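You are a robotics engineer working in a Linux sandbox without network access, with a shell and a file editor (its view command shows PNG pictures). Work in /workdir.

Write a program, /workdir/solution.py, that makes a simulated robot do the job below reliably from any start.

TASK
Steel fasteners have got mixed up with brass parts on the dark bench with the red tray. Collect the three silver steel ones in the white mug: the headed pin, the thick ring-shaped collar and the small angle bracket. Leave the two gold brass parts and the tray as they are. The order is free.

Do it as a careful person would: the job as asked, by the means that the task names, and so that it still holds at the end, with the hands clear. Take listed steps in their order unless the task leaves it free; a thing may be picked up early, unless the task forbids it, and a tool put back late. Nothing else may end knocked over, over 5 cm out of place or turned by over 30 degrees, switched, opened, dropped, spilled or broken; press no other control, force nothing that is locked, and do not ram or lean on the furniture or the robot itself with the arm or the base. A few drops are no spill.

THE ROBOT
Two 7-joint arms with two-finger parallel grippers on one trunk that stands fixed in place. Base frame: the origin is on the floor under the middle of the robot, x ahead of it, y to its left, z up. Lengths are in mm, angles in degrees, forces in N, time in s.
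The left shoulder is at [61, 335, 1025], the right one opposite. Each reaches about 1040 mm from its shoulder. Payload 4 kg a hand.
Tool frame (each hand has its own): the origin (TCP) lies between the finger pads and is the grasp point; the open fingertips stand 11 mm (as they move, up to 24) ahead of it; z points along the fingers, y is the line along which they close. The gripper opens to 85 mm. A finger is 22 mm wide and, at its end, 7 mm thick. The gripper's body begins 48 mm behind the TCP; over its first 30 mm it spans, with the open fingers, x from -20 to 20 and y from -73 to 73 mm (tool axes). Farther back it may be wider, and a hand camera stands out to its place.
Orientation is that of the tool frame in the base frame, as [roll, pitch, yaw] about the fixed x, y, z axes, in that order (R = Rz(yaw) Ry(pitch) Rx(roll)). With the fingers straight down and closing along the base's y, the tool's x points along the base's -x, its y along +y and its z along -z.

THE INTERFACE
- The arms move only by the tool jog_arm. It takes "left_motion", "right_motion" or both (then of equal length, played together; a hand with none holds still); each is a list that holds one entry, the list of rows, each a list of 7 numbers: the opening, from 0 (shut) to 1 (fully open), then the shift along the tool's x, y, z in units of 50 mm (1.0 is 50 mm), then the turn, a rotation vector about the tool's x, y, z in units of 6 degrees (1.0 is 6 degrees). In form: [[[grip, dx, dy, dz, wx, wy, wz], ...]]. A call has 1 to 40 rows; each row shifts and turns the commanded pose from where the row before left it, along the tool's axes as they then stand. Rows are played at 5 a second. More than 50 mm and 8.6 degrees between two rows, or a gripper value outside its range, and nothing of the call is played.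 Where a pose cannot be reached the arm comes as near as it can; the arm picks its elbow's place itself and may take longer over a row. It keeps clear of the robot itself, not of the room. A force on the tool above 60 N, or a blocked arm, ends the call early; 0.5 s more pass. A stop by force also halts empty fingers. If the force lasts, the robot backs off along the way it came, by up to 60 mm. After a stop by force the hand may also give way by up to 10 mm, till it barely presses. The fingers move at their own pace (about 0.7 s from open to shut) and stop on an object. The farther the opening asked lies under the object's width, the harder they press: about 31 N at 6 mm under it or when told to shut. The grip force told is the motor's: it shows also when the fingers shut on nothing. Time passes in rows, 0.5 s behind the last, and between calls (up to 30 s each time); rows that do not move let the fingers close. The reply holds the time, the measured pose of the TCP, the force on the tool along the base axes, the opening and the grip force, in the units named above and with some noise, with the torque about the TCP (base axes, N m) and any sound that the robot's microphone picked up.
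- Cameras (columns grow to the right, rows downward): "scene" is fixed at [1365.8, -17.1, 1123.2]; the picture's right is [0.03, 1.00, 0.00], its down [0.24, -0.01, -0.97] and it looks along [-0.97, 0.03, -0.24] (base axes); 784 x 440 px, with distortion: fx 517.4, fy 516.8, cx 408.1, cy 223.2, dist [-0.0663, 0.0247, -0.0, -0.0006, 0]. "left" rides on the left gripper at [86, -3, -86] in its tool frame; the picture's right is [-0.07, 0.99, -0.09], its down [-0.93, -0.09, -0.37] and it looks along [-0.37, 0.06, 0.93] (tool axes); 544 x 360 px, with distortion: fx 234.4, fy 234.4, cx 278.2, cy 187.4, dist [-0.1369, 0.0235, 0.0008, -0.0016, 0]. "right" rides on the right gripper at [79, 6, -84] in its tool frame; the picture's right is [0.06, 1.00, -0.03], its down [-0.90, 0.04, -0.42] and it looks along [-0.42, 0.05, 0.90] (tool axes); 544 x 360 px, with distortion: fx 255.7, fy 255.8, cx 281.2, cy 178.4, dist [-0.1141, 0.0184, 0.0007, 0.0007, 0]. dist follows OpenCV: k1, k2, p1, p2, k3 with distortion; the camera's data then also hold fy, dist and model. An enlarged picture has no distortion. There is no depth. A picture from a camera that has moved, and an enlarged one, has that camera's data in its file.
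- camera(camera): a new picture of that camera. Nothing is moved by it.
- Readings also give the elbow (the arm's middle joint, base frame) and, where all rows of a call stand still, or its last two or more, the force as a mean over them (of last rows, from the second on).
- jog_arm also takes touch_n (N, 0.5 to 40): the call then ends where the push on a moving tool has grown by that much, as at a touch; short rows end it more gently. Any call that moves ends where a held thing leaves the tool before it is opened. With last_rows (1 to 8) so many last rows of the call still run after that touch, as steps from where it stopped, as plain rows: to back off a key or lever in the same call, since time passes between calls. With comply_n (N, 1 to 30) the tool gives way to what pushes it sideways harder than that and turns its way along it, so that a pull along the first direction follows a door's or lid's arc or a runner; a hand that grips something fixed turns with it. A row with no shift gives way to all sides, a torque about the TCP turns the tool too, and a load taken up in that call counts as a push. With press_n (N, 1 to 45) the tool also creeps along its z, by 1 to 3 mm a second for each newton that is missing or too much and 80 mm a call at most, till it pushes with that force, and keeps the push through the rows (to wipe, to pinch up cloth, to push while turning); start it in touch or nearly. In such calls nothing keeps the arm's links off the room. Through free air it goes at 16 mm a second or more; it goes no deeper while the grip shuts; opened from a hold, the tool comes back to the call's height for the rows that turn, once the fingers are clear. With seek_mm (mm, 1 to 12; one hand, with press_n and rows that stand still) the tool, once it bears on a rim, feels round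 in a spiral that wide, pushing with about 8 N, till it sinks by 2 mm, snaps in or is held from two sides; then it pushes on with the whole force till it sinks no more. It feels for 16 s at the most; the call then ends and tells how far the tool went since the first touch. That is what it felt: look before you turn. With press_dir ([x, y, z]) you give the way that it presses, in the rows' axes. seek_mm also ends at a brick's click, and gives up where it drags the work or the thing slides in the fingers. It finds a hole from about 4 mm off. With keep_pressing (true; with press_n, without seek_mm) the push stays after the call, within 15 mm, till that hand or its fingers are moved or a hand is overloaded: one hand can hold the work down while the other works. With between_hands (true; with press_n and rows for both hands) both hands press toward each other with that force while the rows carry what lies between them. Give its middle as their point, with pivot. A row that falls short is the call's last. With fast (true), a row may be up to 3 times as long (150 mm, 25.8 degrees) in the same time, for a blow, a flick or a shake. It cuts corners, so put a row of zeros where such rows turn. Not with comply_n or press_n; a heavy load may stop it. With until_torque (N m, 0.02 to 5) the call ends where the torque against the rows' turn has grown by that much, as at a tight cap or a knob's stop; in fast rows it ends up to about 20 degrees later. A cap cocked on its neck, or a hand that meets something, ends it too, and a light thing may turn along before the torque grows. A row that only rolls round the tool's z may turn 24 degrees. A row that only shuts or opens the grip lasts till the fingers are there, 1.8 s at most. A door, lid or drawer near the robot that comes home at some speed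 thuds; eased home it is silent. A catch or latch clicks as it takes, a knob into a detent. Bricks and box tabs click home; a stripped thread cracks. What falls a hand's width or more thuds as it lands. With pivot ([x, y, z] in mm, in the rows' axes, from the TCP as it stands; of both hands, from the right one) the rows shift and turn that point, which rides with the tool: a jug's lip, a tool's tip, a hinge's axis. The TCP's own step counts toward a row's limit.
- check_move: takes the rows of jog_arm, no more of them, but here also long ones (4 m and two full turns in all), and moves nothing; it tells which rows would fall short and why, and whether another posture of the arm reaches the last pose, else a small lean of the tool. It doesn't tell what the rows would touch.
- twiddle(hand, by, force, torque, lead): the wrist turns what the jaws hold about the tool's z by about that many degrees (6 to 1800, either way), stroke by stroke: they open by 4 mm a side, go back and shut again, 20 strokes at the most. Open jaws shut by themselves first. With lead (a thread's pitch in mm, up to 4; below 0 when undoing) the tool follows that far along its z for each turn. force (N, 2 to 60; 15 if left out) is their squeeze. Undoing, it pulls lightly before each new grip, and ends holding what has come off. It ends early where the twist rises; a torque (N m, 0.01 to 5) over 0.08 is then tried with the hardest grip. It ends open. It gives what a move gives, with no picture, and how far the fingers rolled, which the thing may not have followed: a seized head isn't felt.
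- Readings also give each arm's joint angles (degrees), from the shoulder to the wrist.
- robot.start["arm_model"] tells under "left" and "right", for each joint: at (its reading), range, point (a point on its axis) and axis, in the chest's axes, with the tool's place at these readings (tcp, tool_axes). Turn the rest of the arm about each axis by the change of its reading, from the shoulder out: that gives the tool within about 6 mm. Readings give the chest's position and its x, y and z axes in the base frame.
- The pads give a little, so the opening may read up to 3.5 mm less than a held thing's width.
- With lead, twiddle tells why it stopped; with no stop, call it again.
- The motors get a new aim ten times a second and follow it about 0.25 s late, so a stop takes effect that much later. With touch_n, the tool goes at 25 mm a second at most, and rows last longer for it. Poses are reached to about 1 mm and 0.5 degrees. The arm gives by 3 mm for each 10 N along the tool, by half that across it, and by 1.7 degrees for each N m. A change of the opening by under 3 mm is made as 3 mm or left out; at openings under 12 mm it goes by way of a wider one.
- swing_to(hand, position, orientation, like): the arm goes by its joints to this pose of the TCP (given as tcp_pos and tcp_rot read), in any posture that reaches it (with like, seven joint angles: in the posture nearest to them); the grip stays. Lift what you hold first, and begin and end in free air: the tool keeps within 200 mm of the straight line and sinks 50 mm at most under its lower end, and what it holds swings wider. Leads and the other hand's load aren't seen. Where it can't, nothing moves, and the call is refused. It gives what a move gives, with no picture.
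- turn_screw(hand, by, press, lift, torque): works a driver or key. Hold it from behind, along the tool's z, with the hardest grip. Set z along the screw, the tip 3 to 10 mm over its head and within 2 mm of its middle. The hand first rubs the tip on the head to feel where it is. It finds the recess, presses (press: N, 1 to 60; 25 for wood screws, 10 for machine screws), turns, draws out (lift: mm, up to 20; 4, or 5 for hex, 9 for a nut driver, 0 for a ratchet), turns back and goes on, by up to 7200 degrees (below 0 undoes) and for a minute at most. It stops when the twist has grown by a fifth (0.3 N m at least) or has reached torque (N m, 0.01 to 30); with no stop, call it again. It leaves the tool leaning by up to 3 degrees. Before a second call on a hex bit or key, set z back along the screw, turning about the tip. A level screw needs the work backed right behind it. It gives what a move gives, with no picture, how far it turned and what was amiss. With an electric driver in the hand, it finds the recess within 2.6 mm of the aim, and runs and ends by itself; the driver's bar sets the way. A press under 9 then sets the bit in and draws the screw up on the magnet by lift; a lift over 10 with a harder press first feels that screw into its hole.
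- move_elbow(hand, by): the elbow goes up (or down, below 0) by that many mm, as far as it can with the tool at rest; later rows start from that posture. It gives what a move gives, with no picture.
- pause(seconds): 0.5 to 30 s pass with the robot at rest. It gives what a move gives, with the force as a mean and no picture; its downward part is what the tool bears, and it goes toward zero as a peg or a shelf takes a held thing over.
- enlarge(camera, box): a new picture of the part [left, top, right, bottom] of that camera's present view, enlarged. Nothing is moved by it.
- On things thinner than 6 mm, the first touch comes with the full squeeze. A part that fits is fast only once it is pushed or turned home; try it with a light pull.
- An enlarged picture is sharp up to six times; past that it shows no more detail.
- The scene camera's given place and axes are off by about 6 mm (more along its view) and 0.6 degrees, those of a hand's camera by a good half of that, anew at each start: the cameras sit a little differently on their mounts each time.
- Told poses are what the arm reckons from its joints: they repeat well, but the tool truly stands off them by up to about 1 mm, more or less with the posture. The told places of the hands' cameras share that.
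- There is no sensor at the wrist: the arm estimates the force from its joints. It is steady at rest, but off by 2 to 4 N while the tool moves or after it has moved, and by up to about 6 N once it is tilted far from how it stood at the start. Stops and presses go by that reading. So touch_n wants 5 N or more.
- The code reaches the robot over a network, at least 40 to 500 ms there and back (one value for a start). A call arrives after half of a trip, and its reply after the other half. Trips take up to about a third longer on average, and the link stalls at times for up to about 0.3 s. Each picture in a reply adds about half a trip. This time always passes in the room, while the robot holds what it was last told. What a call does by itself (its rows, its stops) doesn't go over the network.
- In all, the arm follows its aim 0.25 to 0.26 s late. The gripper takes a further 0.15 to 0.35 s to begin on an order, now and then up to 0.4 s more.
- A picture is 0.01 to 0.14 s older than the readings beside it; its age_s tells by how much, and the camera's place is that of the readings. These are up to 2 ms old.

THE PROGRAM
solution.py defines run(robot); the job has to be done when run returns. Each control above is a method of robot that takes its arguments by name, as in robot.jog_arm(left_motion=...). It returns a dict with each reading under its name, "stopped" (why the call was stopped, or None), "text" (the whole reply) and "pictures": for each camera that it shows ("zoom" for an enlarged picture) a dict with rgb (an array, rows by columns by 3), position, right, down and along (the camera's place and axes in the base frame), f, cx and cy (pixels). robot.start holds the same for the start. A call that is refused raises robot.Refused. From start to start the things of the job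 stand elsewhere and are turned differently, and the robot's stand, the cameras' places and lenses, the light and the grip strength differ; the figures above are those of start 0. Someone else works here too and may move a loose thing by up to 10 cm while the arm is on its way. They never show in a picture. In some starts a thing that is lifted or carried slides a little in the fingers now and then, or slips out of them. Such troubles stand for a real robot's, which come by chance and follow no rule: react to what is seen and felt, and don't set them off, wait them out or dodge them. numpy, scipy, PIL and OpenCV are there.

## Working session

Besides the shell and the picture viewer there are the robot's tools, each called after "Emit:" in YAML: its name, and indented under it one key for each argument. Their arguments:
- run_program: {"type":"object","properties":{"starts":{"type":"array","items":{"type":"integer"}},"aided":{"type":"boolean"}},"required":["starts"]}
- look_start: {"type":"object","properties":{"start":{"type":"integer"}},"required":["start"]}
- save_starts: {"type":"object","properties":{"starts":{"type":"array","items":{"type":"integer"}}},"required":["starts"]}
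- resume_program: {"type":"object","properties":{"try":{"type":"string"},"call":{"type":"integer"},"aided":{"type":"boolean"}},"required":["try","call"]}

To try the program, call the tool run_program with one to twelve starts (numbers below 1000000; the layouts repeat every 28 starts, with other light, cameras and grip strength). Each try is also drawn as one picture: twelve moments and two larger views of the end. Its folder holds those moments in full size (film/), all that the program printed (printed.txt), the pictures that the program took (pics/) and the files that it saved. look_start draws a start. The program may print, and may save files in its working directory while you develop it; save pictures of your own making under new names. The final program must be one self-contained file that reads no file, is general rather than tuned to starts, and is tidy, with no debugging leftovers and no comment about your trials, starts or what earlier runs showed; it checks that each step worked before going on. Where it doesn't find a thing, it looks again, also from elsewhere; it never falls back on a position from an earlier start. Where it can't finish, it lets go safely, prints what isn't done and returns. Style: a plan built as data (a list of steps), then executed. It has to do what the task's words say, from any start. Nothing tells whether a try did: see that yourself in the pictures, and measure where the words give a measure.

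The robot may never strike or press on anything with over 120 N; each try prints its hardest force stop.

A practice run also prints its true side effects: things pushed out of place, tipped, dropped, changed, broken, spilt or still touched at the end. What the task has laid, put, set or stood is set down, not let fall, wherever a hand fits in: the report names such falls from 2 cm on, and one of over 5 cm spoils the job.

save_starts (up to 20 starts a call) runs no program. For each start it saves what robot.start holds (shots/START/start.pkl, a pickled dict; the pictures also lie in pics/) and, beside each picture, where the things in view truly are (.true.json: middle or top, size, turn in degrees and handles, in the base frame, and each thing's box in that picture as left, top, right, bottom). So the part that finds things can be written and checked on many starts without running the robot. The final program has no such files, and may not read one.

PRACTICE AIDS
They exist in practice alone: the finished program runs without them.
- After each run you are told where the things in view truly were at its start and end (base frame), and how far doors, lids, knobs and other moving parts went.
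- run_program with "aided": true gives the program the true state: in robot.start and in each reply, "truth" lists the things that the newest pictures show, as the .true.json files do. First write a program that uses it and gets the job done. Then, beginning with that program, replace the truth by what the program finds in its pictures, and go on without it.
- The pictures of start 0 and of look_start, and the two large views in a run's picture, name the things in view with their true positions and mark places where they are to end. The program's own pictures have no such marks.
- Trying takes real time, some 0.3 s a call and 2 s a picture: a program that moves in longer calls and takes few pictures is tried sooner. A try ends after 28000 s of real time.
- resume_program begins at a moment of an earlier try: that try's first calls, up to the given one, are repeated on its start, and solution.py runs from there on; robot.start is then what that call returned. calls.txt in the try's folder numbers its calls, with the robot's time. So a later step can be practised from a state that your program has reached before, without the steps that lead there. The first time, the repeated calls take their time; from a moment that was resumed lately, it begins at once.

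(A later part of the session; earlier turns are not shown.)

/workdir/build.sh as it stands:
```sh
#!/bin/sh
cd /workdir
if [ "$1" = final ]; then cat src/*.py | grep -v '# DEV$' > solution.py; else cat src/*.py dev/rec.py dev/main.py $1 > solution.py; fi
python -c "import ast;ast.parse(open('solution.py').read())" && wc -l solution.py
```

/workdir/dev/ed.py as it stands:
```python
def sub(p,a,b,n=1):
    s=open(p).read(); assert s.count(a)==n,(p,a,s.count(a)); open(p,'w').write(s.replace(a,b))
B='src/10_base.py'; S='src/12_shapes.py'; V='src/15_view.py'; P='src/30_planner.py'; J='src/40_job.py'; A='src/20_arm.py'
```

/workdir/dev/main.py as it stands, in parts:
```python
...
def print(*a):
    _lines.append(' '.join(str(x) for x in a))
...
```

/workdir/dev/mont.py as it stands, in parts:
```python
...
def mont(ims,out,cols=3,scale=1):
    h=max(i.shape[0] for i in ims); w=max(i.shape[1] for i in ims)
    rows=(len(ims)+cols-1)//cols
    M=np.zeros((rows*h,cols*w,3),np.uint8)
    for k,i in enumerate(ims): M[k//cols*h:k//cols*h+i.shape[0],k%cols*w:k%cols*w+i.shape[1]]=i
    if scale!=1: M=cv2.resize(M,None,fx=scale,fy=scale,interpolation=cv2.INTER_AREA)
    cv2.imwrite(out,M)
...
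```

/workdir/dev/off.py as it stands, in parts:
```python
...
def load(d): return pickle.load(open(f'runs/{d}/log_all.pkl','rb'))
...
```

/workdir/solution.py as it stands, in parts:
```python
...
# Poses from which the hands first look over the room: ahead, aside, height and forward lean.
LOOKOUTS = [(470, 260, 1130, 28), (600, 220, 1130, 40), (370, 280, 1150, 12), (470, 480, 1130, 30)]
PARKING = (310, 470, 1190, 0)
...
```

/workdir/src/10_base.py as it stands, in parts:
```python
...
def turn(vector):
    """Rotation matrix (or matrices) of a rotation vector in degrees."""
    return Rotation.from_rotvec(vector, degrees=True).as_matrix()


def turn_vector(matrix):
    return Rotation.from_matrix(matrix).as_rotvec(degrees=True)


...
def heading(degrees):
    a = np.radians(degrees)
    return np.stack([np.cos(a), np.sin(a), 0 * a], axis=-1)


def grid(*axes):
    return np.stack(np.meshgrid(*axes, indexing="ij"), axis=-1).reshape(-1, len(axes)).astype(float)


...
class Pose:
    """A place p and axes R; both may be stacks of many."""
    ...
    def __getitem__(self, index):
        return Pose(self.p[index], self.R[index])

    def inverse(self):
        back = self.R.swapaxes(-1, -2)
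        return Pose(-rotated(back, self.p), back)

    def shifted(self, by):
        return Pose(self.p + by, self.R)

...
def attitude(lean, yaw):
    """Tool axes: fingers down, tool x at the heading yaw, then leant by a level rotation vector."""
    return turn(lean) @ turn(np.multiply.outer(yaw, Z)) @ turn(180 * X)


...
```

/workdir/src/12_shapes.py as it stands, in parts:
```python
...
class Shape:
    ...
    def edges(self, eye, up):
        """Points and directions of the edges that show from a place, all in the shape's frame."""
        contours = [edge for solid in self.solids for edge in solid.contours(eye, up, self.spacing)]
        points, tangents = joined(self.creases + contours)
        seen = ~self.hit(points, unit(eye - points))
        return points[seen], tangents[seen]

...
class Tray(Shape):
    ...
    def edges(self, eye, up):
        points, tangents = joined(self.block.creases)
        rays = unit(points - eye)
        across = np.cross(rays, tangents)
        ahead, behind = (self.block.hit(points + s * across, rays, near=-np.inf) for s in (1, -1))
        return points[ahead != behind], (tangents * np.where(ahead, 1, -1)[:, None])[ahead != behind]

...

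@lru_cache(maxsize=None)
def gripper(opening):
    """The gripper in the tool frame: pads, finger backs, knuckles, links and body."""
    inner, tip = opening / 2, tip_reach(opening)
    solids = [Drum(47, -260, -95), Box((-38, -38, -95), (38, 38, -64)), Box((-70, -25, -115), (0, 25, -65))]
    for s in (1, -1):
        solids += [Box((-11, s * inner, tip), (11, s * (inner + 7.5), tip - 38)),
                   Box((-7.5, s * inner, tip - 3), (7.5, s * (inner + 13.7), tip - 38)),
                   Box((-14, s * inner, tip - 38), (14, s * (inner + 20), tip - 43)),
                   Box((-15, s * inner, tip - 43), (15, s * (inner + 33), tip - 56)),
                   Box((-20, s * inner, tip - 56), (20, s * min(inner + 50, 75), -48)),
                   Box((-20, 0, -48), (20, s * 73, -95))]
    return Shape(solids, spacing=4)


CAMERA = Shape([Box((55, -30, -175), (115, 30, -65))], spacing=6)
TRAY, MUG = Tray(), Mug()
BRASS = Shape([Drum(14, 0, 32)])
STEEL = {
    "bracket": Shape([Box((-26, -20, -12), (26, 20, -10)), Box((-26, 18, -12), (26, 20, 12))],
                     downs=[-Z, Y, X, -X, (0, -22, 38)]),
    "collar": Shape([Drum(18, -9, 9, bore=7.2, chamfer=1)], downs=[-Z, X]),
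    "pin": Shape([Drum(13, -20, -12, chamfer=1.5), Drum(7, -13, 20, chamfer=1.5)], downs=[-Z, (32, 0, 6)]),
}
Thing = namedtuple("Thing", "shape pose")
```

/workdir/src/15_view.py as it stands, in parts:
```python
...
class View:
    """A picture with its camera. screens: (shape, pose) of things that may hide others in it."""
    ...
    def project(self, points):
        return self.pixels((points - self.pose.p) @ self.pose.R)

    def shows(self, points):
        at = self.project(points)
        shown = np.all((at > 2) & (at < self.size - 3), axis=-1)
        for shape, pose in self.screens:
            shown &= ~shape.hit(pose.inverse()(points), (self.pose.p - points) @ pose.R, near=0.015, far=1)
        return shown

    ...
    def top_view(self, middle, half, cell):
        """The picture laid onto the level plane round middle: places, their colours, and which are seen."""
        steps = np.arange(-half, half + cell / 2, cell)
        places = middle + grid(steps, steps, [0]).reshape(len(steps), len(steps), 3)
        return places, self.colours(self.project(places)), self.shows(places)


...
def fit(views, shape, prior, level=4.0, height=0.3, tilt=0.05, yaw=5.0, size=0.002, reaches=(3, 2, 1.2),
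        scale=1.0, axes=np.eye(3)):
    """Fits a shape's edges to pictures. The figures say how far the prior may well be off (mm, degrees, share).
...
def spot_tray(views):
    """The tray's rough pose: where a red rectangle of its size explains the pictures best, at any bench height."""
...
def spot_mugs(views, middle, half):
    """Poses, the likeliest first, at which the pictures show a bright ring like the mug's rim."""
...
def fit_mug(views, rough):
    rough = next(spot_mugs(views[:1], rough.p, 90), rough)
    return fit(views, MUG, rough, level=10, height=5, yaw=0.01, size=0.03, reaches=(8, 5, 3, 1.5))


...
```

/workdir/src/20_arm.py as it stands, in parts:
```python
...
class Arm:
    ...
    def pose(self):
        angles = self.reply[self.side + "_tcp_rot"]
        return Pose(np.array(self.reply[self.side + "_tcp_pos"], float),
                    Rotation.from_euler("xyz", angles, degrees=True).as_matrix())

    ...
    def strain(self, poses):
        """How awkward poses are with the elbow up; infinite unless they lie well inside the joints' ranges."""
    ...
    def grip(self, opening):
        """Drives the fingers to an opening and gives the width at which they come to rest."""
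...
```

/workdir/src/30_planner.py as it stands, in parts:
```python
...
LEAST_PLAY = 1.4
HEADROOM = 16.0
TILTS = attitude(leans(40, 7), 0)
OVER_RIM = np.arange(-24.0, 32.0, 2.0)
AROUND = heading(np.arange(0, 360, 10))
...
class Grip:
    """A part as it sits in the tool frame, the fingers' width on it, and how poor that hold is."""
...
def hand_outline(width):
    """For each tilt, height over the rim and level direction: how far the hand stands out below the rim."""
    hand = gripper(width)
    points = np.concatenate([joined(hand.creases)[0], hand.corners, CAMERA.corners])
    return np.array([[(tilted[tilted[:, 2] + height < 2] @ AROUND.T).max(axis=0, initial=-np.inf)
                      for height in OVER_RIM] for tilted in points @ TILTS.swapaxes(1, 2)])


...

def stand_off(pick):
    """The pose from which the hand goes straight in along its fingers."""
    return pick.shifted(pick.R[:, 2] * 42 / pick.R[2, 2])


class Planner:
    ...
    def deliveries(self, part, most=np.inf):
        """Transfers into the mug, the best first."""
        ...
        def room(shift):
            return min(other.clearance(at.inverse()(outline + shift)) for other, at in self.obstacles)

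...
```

Emit:
run_program:
  starts: [112,113,114,115,116,117,118,119,120,121,122,123]
  aided: false

```text
start 112: the simulator could not run this start; take another

start 113: the program ran to its end; ended at 407 s after 161 calls; force stops 0; side effects: none; picture: runs/023_start113/film.png
truly, at the start (base frame, mm): steel collar middle [471.0, 245.0, 755.0], turned -90.0 degrees; lathe mug top [497.0, -113.0, 749.0], turned 78.0 degrees; headed pin middle [411.0, 165.0, 766.0], turned -90.0 degrees; angle bracket middle [471.0, 85.0, 758.0], turned -90.0 degrees; mug middle [500.0, -95.0, 790.0], turned 78.0 degrees; brass bush middle [396.0, 245.0, 758.0], turned -90.0 degrees; hexagon spacer middle [396.0, 80.0, 761.0], turned -90.0 degrees; red press tray middle [441.0, 165.0, 757.0], turned -90.0 degrees; piercing punch middle [807.0, -123.0, 861.0], turned 121.0 degrees
truly, at the end (base frame, mm): steel collar middle [497.0, -112.0, 760.0], turned -134.0 degrees; lathe mug top [497.0, -113.0, 749.0], turned 78.0 degrees; headed pin middle [475.0, -122.0, 788.0], turned -126.0 degrees; angle bracket middle [497.0, -112.0, 761.0], turned -116.0 degrees
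The pin, the collar and the bracket are in the mug.

start 114: the simulator could not run this start; take another

start 115: the program ran to its end; ended at 357 s after 155 calls; force stops 0; side effects: none; picture: runs/023_start115/film.png
truly, at the start (base frame, mm): steel collar middle [805.0, -191.0, 768.0], turned 92.0 degrees; lathe mug top [661.0, 182.0, 762.0], turned -18.0 degrees; headed pin middle [862.0, -109.0, 779.0], turned 92.0 degrees; angle bracket middle [798.0, -31.0, 771.0], turned 92.0 degrees; piercing punch middle [465.0, -188.0, 874.0], turned 47.0 degrees; piercing punch middle [383.0, -278.0, 874.0], turned 62.0 degrees; piercing punch middle [460.0, 68.0, 874.0], turned 75.0 degrees; piercing punch middle [443.0, -72.0, 874.0], turned 98.0 degrees; piercing punch middle [352.0, 165.0, 874.0], turned 112.0 degrees; piercing punch middle [391.0, -369.0, 874.0], turned -102.0 degrees; piercing punch middle [374.0, -27.0, 874.0], turned -125.0 degrees; piercing punch middle [467.0, 279.0, 874.0], turned 63.0 degrees; piercing punch middle [478.0, -425.0, 874.0], turned 139.0 degrees; mug middle [678.0, 176.0, 803.0], turned -18.0 degrees
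truly, at the end (base frame, mm): steel collar middle [670.0, 193.0, 779.0], turned 132.0 degrees; lathe mug top [662.0, 181.0, 762.0], turned -19.0 degrees; headed pin middle [649.0, 173.0, 806.0], turned 161.0 degrees; angle bracket middle [662.0, 181.0, 788.0], turned -133.0 degrees; piercing punch middle [391.0, -369.0, 874.0], turned -102.0 degrees; piercing punch middle [478.0, -425.0, 874.0], turned 139.0 degrees; piercing punch middle [383.0, -278.0, 874.0], turned 62.0 degrees; piercing punch middle [467.0, 279.0, 874.0], turned 63.0 degrees; piercing punch middle [352.0, 165.0, 874.0], turned 112.0 degrees
The pin, the collar and the bracket are in the mug.

start 116: the simulator could not run this start; take another

start 117: the simulator could not run this start; take another

start 118: the program ran to its end; ended at 539 s after 252 calls; force stops 0; side effects: none; picture: runs/023_start118/film.png
truly, at the start (base frame, mm): steel collar middle [459.0, 206.0, 756.0], turned -88.0 degrees; lathe mug top [411.0, -247.0, 750.0], turned -47.0 degrees; headed pin middle [402.0, 124.0, 767.0], turned -88.0 degrees; angle bracket middle [465.0, 46.0, 759.0], turned -88.0 degrees; mug middle [423.0, -260.0, 790.0], turned -47.0 degrees; hexagon spacer middle [390.0, 38.0, 762.0], turned -88.0 degrees; brass bush middle [384.0, 203.0, 759.0], turned -88.0 degrees; red press tray middle [432.0, 125.0, 758.0], turned -88.0 degrees
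truly, at the end (base frame, mm): steel collar middle [412.0, -242.0, 761.0], turned -93.0 degrees; lathe mug top [411.0, -246.0, 750.0], turned -47.0 degrees; headed pin middle [389.0, -250.0, 789.0], turned -114.0 degrees; angle bracket middle [411.0, -246.0, 762.0], turned 176.0 degrees
put the bracket in the mug: it slipped out of the fingers
put the collar in the mug: it slipped out of the fingers
put the pin in the mug: it slipped out of the fingers
The pin, the collar and the bracket are in the mug.

start 119: the program ran to its end; ended at 365 s after 158 calls; force stops 0; side effects: none; picture: runs/023_start119/film.png
truly, at the start (base frame, mm): steel collar middle [491.0, 92.0, 764.0], turned -95.0 degrees; lathe mug top [581.0, -240.0, 758.0], turned 160.0 degrees; headed pin middle [425.0, 17.0, 775.0], turned -95.0 degrees; angle bracket middle [479.0, -67.0, 767.0], turned -95.0 degrees; mug middle [564.0, -233.0, 799.0], turned 160.0 degrees; hexagon spacer middle [404.0, -66.0, 770.0], turned -95.0 degrees; brass bush middle [417.0, 98.0, 767.0], turned -95.0 degrees; red press tray middle [455.0, 15.0, 766.0], turned -95.0 degrees
truly, at the end (base frame, mm): steel collar middle [579.0, -239.0, 769.0], turned -114.0 degrees; lathe mug top [581.0, -239.0, 758.0], turned 160.0 degrees; headed pin middle [568.0, -243.0, 798.0], turned -113.0 degrees; angle bracket middle [581.0, -239.0, 770.0], turned -117.0 degrees
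The pin, the collar and the bracket are in the mug.

start 120: the simulator could not run this start; take another

start 121: the simulator could not run this start; take another

start 122: the program ran to its end; ended at 353 s after 157 calls; force stops 0; side effects: none; picture: runs/023_start122/film.png
truly, at the start (base frame, mm): steel collar middle [399.0, 171.0, 767.0], turned -83.0 degrees; lathe mug top [541.0, -219.0, 761.0], turned 54.0 degrees; headed pin middle [348.0, 84.0, 778.0], turned -83.0 degrees; angle bracket middle [417.0, 12.0, 770.0], turned -83.0 degrees; mug middle [552.0, -204.0, 801.0], turned 54.0 degrees; brass bush middle [324.0, 162.0, 770.0], turned -83.0 degrees; red press tray middle [378.0, 88.0, 769.0], turned -83.0 degrees; hexagon spacer middle [343.0, -2.0, 773.0], turned -83.0 degrees
truly, at the end (base frame, mm): steel collar middle [527.0, -217.0, 780.0], turned -120.0 degrees; lathe mug top [541.0, -219.0, 761.0], turned 54.0 degrees; headed pin middle [534.0, -222.0, 818.0], turned -120.0 degrees; angle bracket middle [540.0, -219.0, 773.0], turned -113.0 degrees; chip screen middle [-45.0, -555.0, 704.0], turned 180.0 degrees
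The pin, the collar and the bracket are in the mug.

start 123: the program ran to its end; ended at 484 s after 221 calls; force stops 0; side effects: none; picture: runs/023_start123/film.png
truly, at the start (base frame, mm): steel collar middle [303.0, 213.0, 758.0], turned -88.0 degrees; lathe mug top [260.0, -142.0, 752.0], turned -51.0 degrees; headed pin middle [246.0, 132.0, 769.0], turned -88.0 degrees; angle bracket middle [308.0, 53.0, 761.0], turned -88.0 degrees; mug middle [271.0, -156.0, 793.0], turned -51.0 degrees; piercing punch middle [778.0, 307.0, 865.0], turned 36.0 degrees; piercing punch middle [767.0, 391.0, 865.0], turned -76.0 degrees; brass bush middle [228.0, 211.0, 761.0], turned -88.0 degrees; red press tray middle [276.0, 133.0, 760.0], turned -88.0 degrees; piercing punch middle [766.0, 148.0, 865.0], turned -177.0 degrees; hexagon spacer middle [233.0, 46.0, 764.0], turned -88.0 degrees
truly, at the end (base frame, mm): steel collar middle [261.0, -140.0, 763.0], turned -110.0 degrees; lathe mug top [260.0, -142.0, 752.0], turned -51.0 degrees; headed pin middle [252.0, -148.0, 794.0], turned -104.0 degrees; angle bracket middle [260.0, -142.0, 764.0], turned -167.0 degrees; centre lathe two spindle lever middle [43.0, -808.0, 1092.0], turned to -0.0 degrees (shut 0.0, open 50.0)
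truly, parts that move: centre lathe two spindle lever turns from 0 (shut) to 50 (open) degrees: -0 at the start, -0 to -0 on the way, -0 at the end
find the tray and the mug: the white mug is not in sight
find the tray and the mug: the white mug is not in sight
put the pin in the mug: the pin is no longer where it was
The pin, the collar and the bracket are in the mug.
```

```bash
cd /workdir; for d in runs/023_* runs/018_start36 runs/018_start43; do echo "$d: $(ls $d | tr '\n' ' ') calls=$(wc -l < $d/calls.txt 2>/dev/null) pics=$(ls $d/pics 2>/dev/null| wc -l)"; done; free -m; df -h /workdir | tail -1; du -sh runs; ls runs/023_start123/pics | head -50 | tr '\n' ' '; cat /sys/fs/cgroup/memory.max /sys/fs/cgroup/memory.events 2>/dev/null
```

```text
runs/023_start112: pics printed.txt solution.py  calls= pics=72
runs/023_start113: calls.txt film film.png pics printed.txt solution.py  calls=161 pics=88
runs/023_start114: pics printed.txt solution.py  calls= pics=70
runs/023_start115: calls.txt film film.png pics printed.txt solution.py  calls=155 pics=86
runs/023_start116: pics printed.txt solution.py  calls= pics=74
runs/023_start117: pics printed.txt solution.py  calls= pics=82
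runs/023_start118: calls.txt film film.png pics printed.txt solution.py  calls=252 pics=126
runs/023_start119: calls.txt film film.png pics printed.txt solution.py  calls=158 pics=90
runs/023_start120: pics printed.txt solution.py  calls= pics=66
runs/023_start121: pics printed.txt solution.py  calls= pics=80
runs/023_start122: calls.txt film film.png pics printed.txt solution.py  calls=157 pics=88
runs/023_start123: calls.txt film film.png pics printed.txt solution.py  calls=221 pics=146
runs/018_start36: pics printed.txt solution.py  calls= pics=110
runs/018_start43: pics printed.txt solution.py  calls= pics=126
               total        used        free      shared  buff/cache   available
Mem:            3984         360        3495          13         353        3623
Swap:              0           0           0
/dev/vda        252G  5.1G   77G   7% /
3.6G	runs
000_left.json 000_left.png 000_right.json 000_right.png 000_scene.json 000_scene.png 004_zoom.json 004_zoom.png 009_zoom.json 009_zoom.png 011_left.json 011_left.png 012_right.json 012_right.png 013_zoom.json 013_zoom.png 015_zoom.json 015_zoom.png 016_zoom.json 016_zoom.png 017_zoom.json 017_zoom.png 018_zoom.json 018_zoom.png 019_zoom.json 019_zoom.png 020_zoom.json 020_zoom.png 021_zoom.json 021_zoom.png 025_left.json 025_left.png 026_right.json 026_right.png 027_zoom.json 027_zoom.png 029_zoom.json 029_zoom.png 030_zoom.json 030_zoom.png 031_right.json 031_right.png 032_zoom.json 032_zoom.png 033_zoom.json 033_zoom.png 034_zoom.json 034_zoom.png 035_zoom.json 035_zoom.png bash: runs/023_start112/calls.txt: No such file or directory
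bash: runs/023_start114/calls.txt: No such file or directory
bash: runs/023_start116/calls.txt: No such file or directory
bash: runs/023_start117/calls.txt: No such file or directory
bash: runs/023_start120/calls.txt: No such file or directory
bash: runs/023_start121/calls.txt: No such file or directory
bash: runs/018_start36/calls.txt: No such file or directory
bash: runs/018_start43/calls.txt: No such file or directory
```

```bash
cd /workdir && python - <<'E'
import glob,collections
from PIL import Image
for r in ['023_start112','023_start117','023_start123','018_start43','016_start32']:
    c=collections.Counter(Image.open(f).size for f in glob.glob(f'runs/{r}/pics/*.png'))
    print(r,sum(c.values()),len(c),c.most_common(40))
E
for d in runs/018_* runs/023_*; do echo $d $(stat -c %y $d/solution.py | cut -c12-19) $(stat -c %y $d/printed.txt | cut -c12-19); done; cat runs/023_start123/pics/004_zoom.json
```

```text
023_start112 36 3 [((544, 358), 30), ((544, 360), 5), ((784, 440), 1)]
023_start117 41 3 [((544, 358), 36), ((544, 360), 4), ((784, 440), 1)]
023_start123 73 3 [((544, 358), 63), ((544, 360), 9), ((784, 440), 1)]
018_start43 63 3 [((544, 358), 58), ((544, 360), 4), ((784, 440), 1)]
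016_start32 702 3 [((544, 358), 697), ((544, 360), 4), ((784, 440), 1)]
runs/018_start36 15:24:04 15:24:04
runs/018_start37 15:23:03 16:03:53
runs/018_start38 15:24:05 15:51:42
runs/018_start40 15:23:06 15:58:17
runs/018_start42 15:23:05 15:56:11
runs/018_start43 15:23:06 15:23:06
runs/023_start112 16:56:20 16:56:20
runs/023_start113 16:57:16 17:24:51
runs/023_start114 16:56:18 16:58:36
runs/023_start115 16:58:14 17:24:26
runs/023_start116 16:56:19 16:56:19
runs/023_start117 16:57:28 16:57:28
runs/023_start118 16:56:28 17:27:03
runs/023_start119 16:57:26 17:23:59
runs/023_start120 16:58:39 16:58:39
runs/023_start121 16:57:26 17:14:30
runs/023_start122 16:58:39 17:25:27
runs/023_start123 16:58:36 17:27:45
{"position": [502.1, 264.5, 1243.4], "right": [-0.0023, -0.9992, -0.0423], "down": [-0.9996, 0.0011, 0.0281], "along": [-0.028, 0.0423, -0.9987], "f": 446.6, "cx": 233.8, "cy": 71.1, "age_s": 0.093}
```

```bash
cd /workdir && cat >> dev/t24.py <<'E'
    for w in islice(P.deliveries(p,100),2): print('  ',w.cost,w.pick.p,w.drop.p,turn_vector(w.drop.R))
    c,ps=drops(arms[0],w.grip,th[1],heading(120)); print('  ',len(c),c.min(),ps[c.argmin()].p)
print(drops(arms[0],Grip(Thing(TRAY,Pose()),60),th[1]))
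E
Q=1 python dev/t24.py > /tmp/before.txt; PYTHONPATH=dev python - <<'E'
from ed import *
s=open(P).read()
a=s.index('@lru_cache(maxsize=None)\ndef passage'); b=s.index('def stand_off')
s=s[:a]+'''@lru_cache(maxsize=None)
def passages(grip, mug):
    """For each tilt in which a held part goes into a mug, at the height that is best for depth and room: the cost,
    the tool's pose over the mug's foot, the play round part and fingers, and how far below the rim the part reaches."""
    part = grip.load.pose(grip.load.shape.corners) @ TILTS.swapaxes(1, 2)
    outline = np.maximum(hand_outline(grip.width), (part @ AROUND.T).max(axis=1)[:, None] + 1.5)
    middle = 2 * outline @ AROUND / len(AROUND)
    for step in 3 * 0.8 ** np.arange(22):
        middle += step * AROUND[(outline - middle @ AROUND.T).argmax(axis=-1)]
    play, depth = mug.bore - (outline - middle @ AROUND.T).max(axis=-1), -part[..., 2].min(axis=1)[:, None] - OVER_RIM
    fall = mug.depth - depth
    costs = 0.6 * fall + 1.5 * np.maximum(fall - 45, 0) + 6 * np.maximum(5 - play, 0)
    costs[(play < LEAST_PLAY) | (depth < 5) | (fall < 0)] = np.inf
    tilt = np.flatnonzero(costs.min(axis=1) < np.inf)
    height = costs.argmin(axis=1)[tilt]
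    tools = Pose(np.outer(mug.height + OVER_RIM[height], Z) - middle[tilt, height], TILTS[tilt])
    return costs[tilt, height], tools, play[tilt, height], depth[tilt, height]


def drops(arm, grip, mug, aside=0 * X):
    """Costs and poses for letting a part go in the mug: as deep, as roomy and as easy on the arm as can be.
    aside: the direction in which it goes off the mug's middle, as far as there is room."""
    costs, tools, play, depth = passages(grip, mug.shape)
    way, yaw = grid(range(len(costs)), range(0, 360, 20)).astype(int).T
    poses = Pose(mug.pose.p + np.outer(np.maximum(play[way] - 3, 0), aside), turn(np.outer(yaw, Z))) @ tools[way]
    above = poses.shifted(np.outer(depth[way] + HEADROOM, Z))
    return costs[way] + np.maximum(arm.strain(poses), arm.strain(above)), poses


'''+s[b:]
open(P,'w').write(s)
sub(B,"return Pose(self.p[index], self.R[index])","return Pose(self.p[index].copy(), self.R[index].copy())")
E
Q=1 python dev/t24.py > /tmp/after.txt; paste -d'\n' /tmp/before.txt /tmp/after.txt
```

```text
import 92 94612 0.6
import 92 94648 0.6
tray 129 129004 2.2
tray 129 129076 2.2
mugs 201 141440 2.4
mugs 201 141520 2.4
spot 201 148096 3.7
spot 201 148184 3.7
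grips 201 150420 4.0
grips 201 150512 4.0
bracket 243 250108 8.8
bracket 201 154712 8.8
   64.64947624337498 [529.45   4.32 793.6 ] [ 587.87 -170.3   853.  ] [133.9   77.31  19.28]
   64.64947624337498 [529.45   4.32 793.6 ] [ 587.87 -170.3   853.  ] [133.9   77.31  19.28]
   64.7543513534232 [528.4   -7.63 793.6 ] [ 581.87 -180.7   853.  ] [133.9   77.31  19.28]
   64.7543513534232 [528.4   -7.63 793.6 ] [ 581.87 -180.7   853.  ] [133.9   77.31  19.28]
   36 52.78974352445618 [ 581.87 -180.7   853.  ]
   36 52.78974352445618 [ 581.87 -180.7   853.  ]
spot 260 266536 9.2
spot 201 159976 9.1
grips 260 266536 9.2
grips 201 159980 9.2
collar 337 343764 11.0
collar 201 173128 10.9
   52.39008845705097 [512.33   1.95 787.23] [ 584. -175.  839.] [177.27  31.26   0.  ]
   52.39008845705097 [512.33   1.95 787.23] [ 584. -175.  839.] [177.27  31.26   0.  ]
   52.441770915020136 [512.33   1.95 787.23] [ 584. -175.  839.] [177.27  31.26   0.  ]
   52.441770915020136 [512.33   1.95 787.23] [ 584. -175.  839.] [177.27  31.26   0.  ]
   1818 45.26434207848895 [ 584. -175.  839.]
   1818 45.26434207848895 [ 584. -175.  839.]
spot 352 361376 11.6
spot 201 185344 11.6
grips 354 362748 11.7
grips 201 187016 11.7
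pin 577 585912 17.0
pin 221 221452 16.9
   19.040022741333622 [510.    -0.   805.79] [ 577.69 -177.3   839.  ] [175.75  30.99 -10.75]
   19.040022741333622 [510.    -0.   805.79] [ 577.69 -177.3   839.  ] [175.75  30.99 -10.75]
   19.04751780364281 [510.     0.   805.79] [ 577.69 -177.29  839.  ] [175.75  30.99 -10.75]
   19.04751780364281 [510.     0.   805.79] [ 577.69 -177.29  839.  ] [175.75  30.99 -10.75]
   1818 18.900770622993985 [ 576.08 -174.51  839.  ]
   1818 18.900770622993985 [ 576.08 -174.51  839.  ]
(array([], dtype=float64), Pose(p=array([], shape=(0, 3), dtype=float64), R=array([], shape=(0, 3, 3), dtype=float64)))
(array([], dtype=float64), Pose(p=array([], shape=(0, 3), dtype=float64), R=array([], shape=(0, 3, 3), dtype=float64)))
```

```bash
cd /workdir && cat dev/mont.py; python - <<'E'
import sys,glob,cv2
sys.path.insert(0,'dev')
from mont import mont
fs=sorted(glob.glob('runs/023_start123/pics/*.png'))[5:35]
ims=[]
for f in fs:
    im=cv2.resize(cv2.imread(f),(272,180),interpolation=cv2.INTER_AREA); cv2.putText(im,f.split('/')[-1][:-4],(3,14),0,.5,(0,255,255),1); ims.append(im)
mont(ims,'dev/m.png',6,1)
E
```

```text
import sys,cv2,numpy as np
def mont(ims,out,cols=3,scale=1):
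    h=max(i.shape[0] for i in ims); w=max(i.shape[1] for i in ims)
    rows=(len(ims)+cols-1)//cols
    M=np.zeros((rows*h,cols*w,3),np.uint8)
    for k,i in enumerate(ims): M[k//cols*h:k//cols*h+i.shape[0],k%cols*w:k%cols*w+i.shape[1]]=i
    if scale!=1: M=cv2.resize(M,None,fx=scale,fy=scale,interpolation=cv2.INTER_AREA)
    cv2.imwrite(out,M)
if __name__=='__main__':
    mont([cv2.imread(f) for f in sys.argv[3:]],'/workdir/dev/m.png',int(sys.argv[1]),float(sys.argv[2]))
```

View /workdir/dev/m.png

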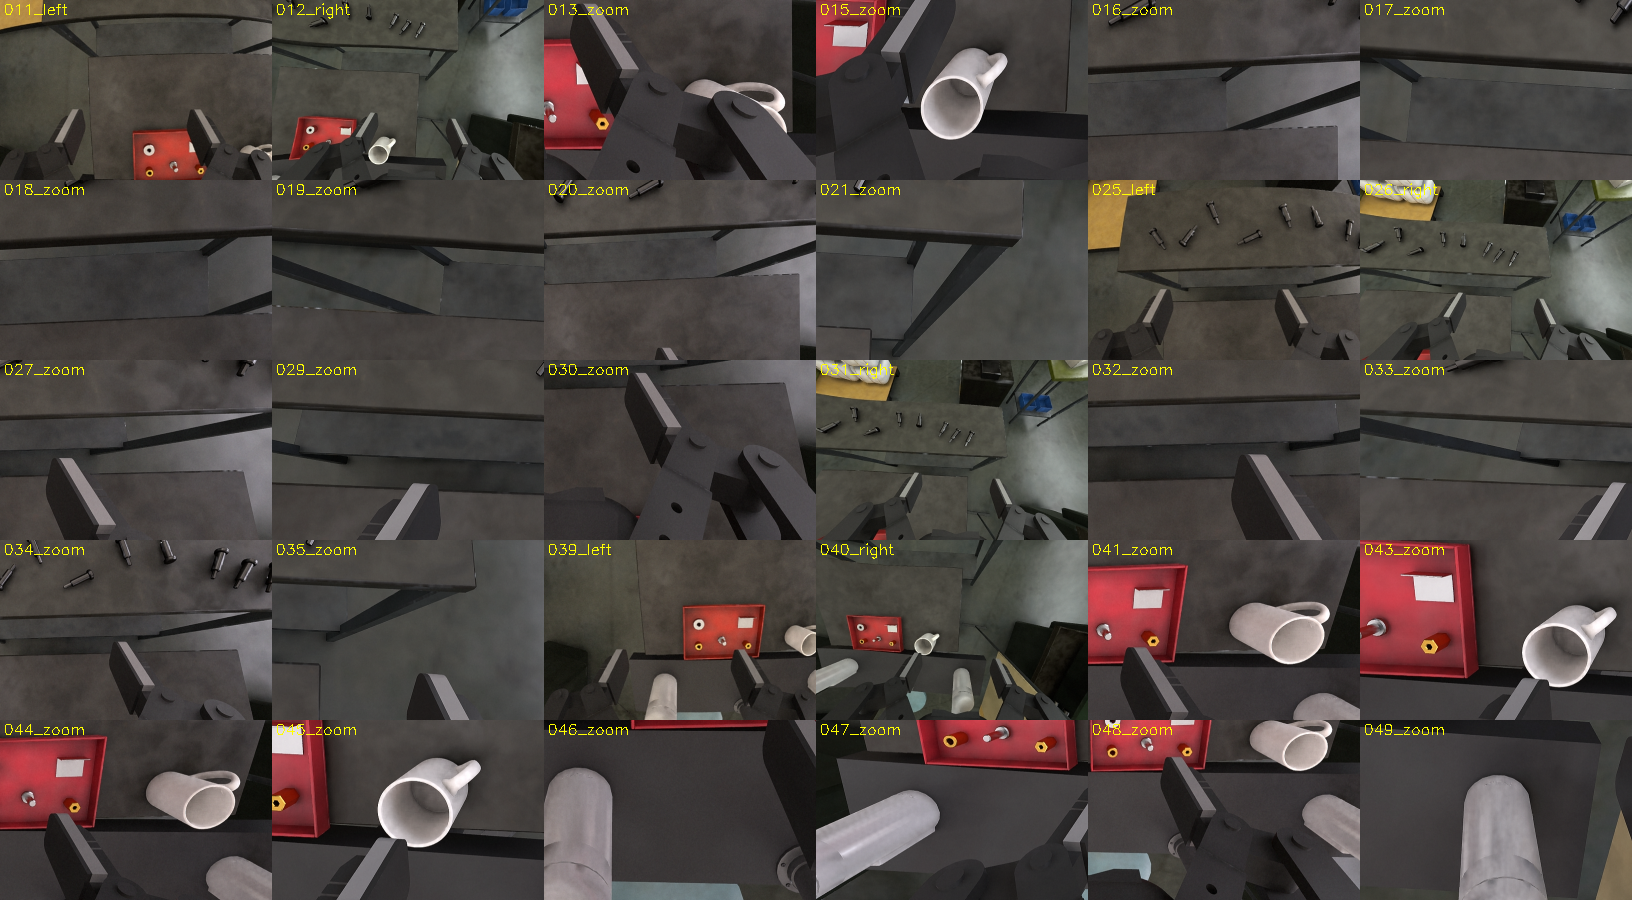

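```bash
cd /workdir && cat > dev/t25.py <<'E'
from off import *
def pic(r,n):
    d=json.load(open(f'runs/{r}/pics/{n}.json')); d['rgb']=cv2.imread(f'runs/{r}/pics/{n}.png')[...,::-1]; return d
r='023_start123'
def st(s): return Pose(np.array([470,s*260,1130.]),attitude(-28*Y,0))
vs=[View(pic(r,n),screens=[(gripper(85),st(s))]) for n,s in(('011_left',1),('012_right',-1))]
ro=list(spot_mugs(vs,np.array([276,133,745.]),540))
v=View(pic(r,'015_zoom'),screens=[(gripper(85),st(-1))])
f=fit_mug([v],ro[0]); print(f.pose.p,f.share,f.due)
f=fit([v], MUG, ro[0], level=10, height=5, yaw=0.01, size=0.03, reaches=(8, 5, 3, 1.5)); print(f.pose.p,f.share,f.due)
pl,c,seen=v.top_view(np.array([260,-142,841.]),120,.5)
cv2.imwrite('dev/m.png',np.hstack([c[...,::-1],(c*seen[...,None])[...,::-1]+(~seen[...,None])*np.array([80,0,0])]))
E
python dev/t25.py; grep -h -A1 "MUG?" runs/022*/full.txt | head -60
```

```text
MUG? [651. -50. 841.] 0.8135071
MUG? [ 294. -164.  841.] 0.53043354
MUG? [636. 103. 841.] 0.4758145
MUG? [ 657. -365.  841.] 0.4380304
[651. -50. 745.] [0.] [0.]
[651. -50. 745.] [0.] [0.]
MUG? [758.56 147.48 844.33] 2.1666327
MUG? [755.56 150.48 844.33] 1.226002
MUG? [764.56 150.48 844.33] 1.2735125
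MUGLIKE [array([0.99]), array([0.92])]
MUG? [755.56 150.48 844.33] 1.226002
MUG? [734.56 102.48 844.33] 0.75678617
MUG? [755.56 150.48 844.33] 1.2194432
MUG? [764.56 147.48 844.33] 1.2587684
MUGLIKE [array([0.99]), array([0.93])]
MUG? [755.56 150.48 844.33] 1.2194432
MUG? [ 812.56 -227.52  844.33] 0.5991505
MUG? [ 764.56 -227.52  844.33] 0.58646226
MUGLIKE [array([0.09]), array([0.02])]
MUG? [ 764.56 -227.52  844.33] 0.58646226
MUG? [719.56 -62.52 844.33] 0.52445567
MUG? [809.56 -86.52 844.33] 0.48354176
MUG? [722.56 -50.52 844.33] 0.474425
MUGLIKE [array([0.11]), array([0.24])]
MUG? [809.56 -86.52 844.33] 0.48354176
MUG? [722.56 -50.52 844.33] 0.474425
MUG? [758.56 147.48 844.33] 1.1367381
MUGFIT [759.47 147.96 747.29] [0.99 0.98] 0.9974684440313629
--
MUG? [758.21 147.75 843.28] 1.0882926
MUG? [758.21 147.75 843.28] 1.1247944
MUGFIT [759.5  148.05 746.86] [0.99 0.97] 0.9991480816533689
--
MUG? [759.22 147.89 842.69] 1.1440041
MUG? [759.22 147.89 842.69] 1.129446
MUGFIT [759.18 148.27 747.12] [0.99 0.97] 0.998489941872205
--
MUG? [759.08 150.92 842.75] 1.0532782
MUG? [759.08 147.92 842.75] 1.148421
MUGFIT [758.48 148.61 747.54] [0.99 0.97] 0.9968807182235255
--
MUG? [ 495.8  -110.24  842.35] 1.7312198
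MUG? [ 498.8  -107.24  842.35] 0.8706656
MUG? [ 495.8  -116.24  842.35] 1.0994
MUGLIKE [array([0.99]), array([0.99])]
MUG? [ 498.8  -107.24  842.35] 0.8706656
MUG? [ 690.8  -158.24  842.35] 0.8769305
MUG? [ 678.8  -110.24  842.35] 1.1678334
MUGLIKE [array([0.16]), array([0.11])]
MUG? [ 678.8  -110.24  842.35] 1.1678334
MUG? [684.8  387.76 842.35] 0.6793871
MUG? [681.8  387.76 842.35] 0.76088446
MUGLIKE [array([0.15]), array([0.])]
MUG? [681.8  387.76 842.35] 0.76088446
MUG? [687.8  120.76 842.35] 0.67923236
MUG? [687.8  120.76 842.35] 0.65505666
MUGLIKE [array([0.11]), array([0.14])]
MUG? [687.8  120.76 842.35] 0.65505666
MUG? [ 495.8  -113.24  842.35] 1.0751516
MUGFIT [ 496.39 -112.87  743.13] [0.99 0.99] 0.998711084511821
--
MUG? [ 495.95 -114.83  839.12] 1.0504632
MUG? [ 495.95 -111.83  839.12] 1.0570897
MUGFIT [ 496.6  -112.74  743.32] [0.99 0.99] 0.998043504517667
--
MUG? [ 497.73 -113.06  839.32] 1.0260689[ WARN:0@1.429] global loadsave.cpp:1063 imwrite_ Unsupported depth image for selected encoder is fallbacked to CV_8U.
```

View /workdir/dev/m.png

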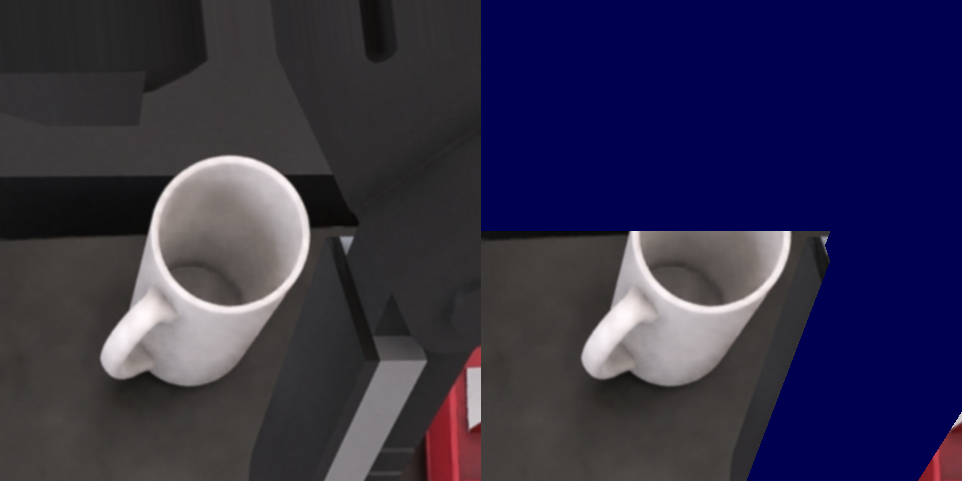

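```bash
cd /workdir && PYTHONPATH=dev python - <<'E'
from ed import *
sub(J,"(600, 220, 1130, 40), (370, 280, 1150, 12)","(370, 280, 1150, 12), (600, 220, 1130, 40)")
E
./build.sh final; awk 'length>120{print FNR": "$0}' solution.py; rm -f runs/016_start3[24]/log_all.pkl
```

```text
1550 solution.py
```

Emit:
run_program:
  starts: [112,114,116,117,120,121,124,125,126,127]
  aided: false

```text
start 112: the simulator could not run this start; take another

start 114: the simulator could not run this start; take another

start 116: the simulator could not run this start; take another

start 117: the simulator could not run this start; take another

start 120: the simulator could not run this start; take another

start 121: the simulator could not run this start; take another

start 124: the simulator could not run this start; take another

start 125: the simulator could not run this start; take another

start 126: the simulator could not run this start; take another

start 127: the simulator could not run this start; take another
```

```bash
cd /workdir && ls runs/024_start117/pics | grep png | head -12 | tr '\n' ' '; cat > dev/t26.py <<'E'
from off import *
def pic(f):
    d=json.load(open(f[:-4]+'.json')); d['rgb']=cv2.imread(f)[...,::-1]; return d
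def st(s): return Pose(np.array([470,s*260,1130.]),attitude(-28*Y,0))
ims=[]
for r in sys.argv[1:]:
    vs=[View(pic(sorted(glob.glob(f'runs/{r}/pics/*_{n}.png'))[1]),screens=[(gripper(85),st(s))]) for n,s in(('left',1),('right',-1))]
    ro=spot_tray(vs+[View(pic(f'runs/{r}/pics/000_scene.png'))])
    f=ro and fit(vs,TRAY,ro,level=20,height=20,size=0.01,reaches=(25,12,6,4))
    print(r,ro and ro.p,f and (f.pose.p,f.share,f.due))
    for v in vs:
        im=v.rgb[...,::-1].astype(np.uint8).copy()
        if f:
            pts=f.pose(TRAY.edges(f.pose.inverse()(v.pose.p),Z)[0])
            for u in v.project(pts[v.shows(pts)]): cv2.circle(im,tuple(np.rint(u).astype(int)),1,(0,255,0),-1)
        ims.append(im)
mont(ims[:4],'dev/m.png',2,1.3)
E
python dev/t26.py 024_start117 023_start117
```

```text
000_left.png 000_right.png 000_scene.png 004_zoom.png 009_zoom.png 011_left.png 012_right.png 016_left.png 017_right.png 018_zoom.png 020_zoom.png 021_zoom.png TRAY 1.1731851591148814
024_start117 [312. 144. 644.] (array([300.7 , 143.87, 650.03]), array([0.57, 0.03]), array([1093.63,  437.38]))
TRAY 1.1641062217641815
023_start117 [312. 144. 644.] (array([307.03, 143.62, 651.03]), array([0.4 , 0.42]), array([1032.31,  448.04]))
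```

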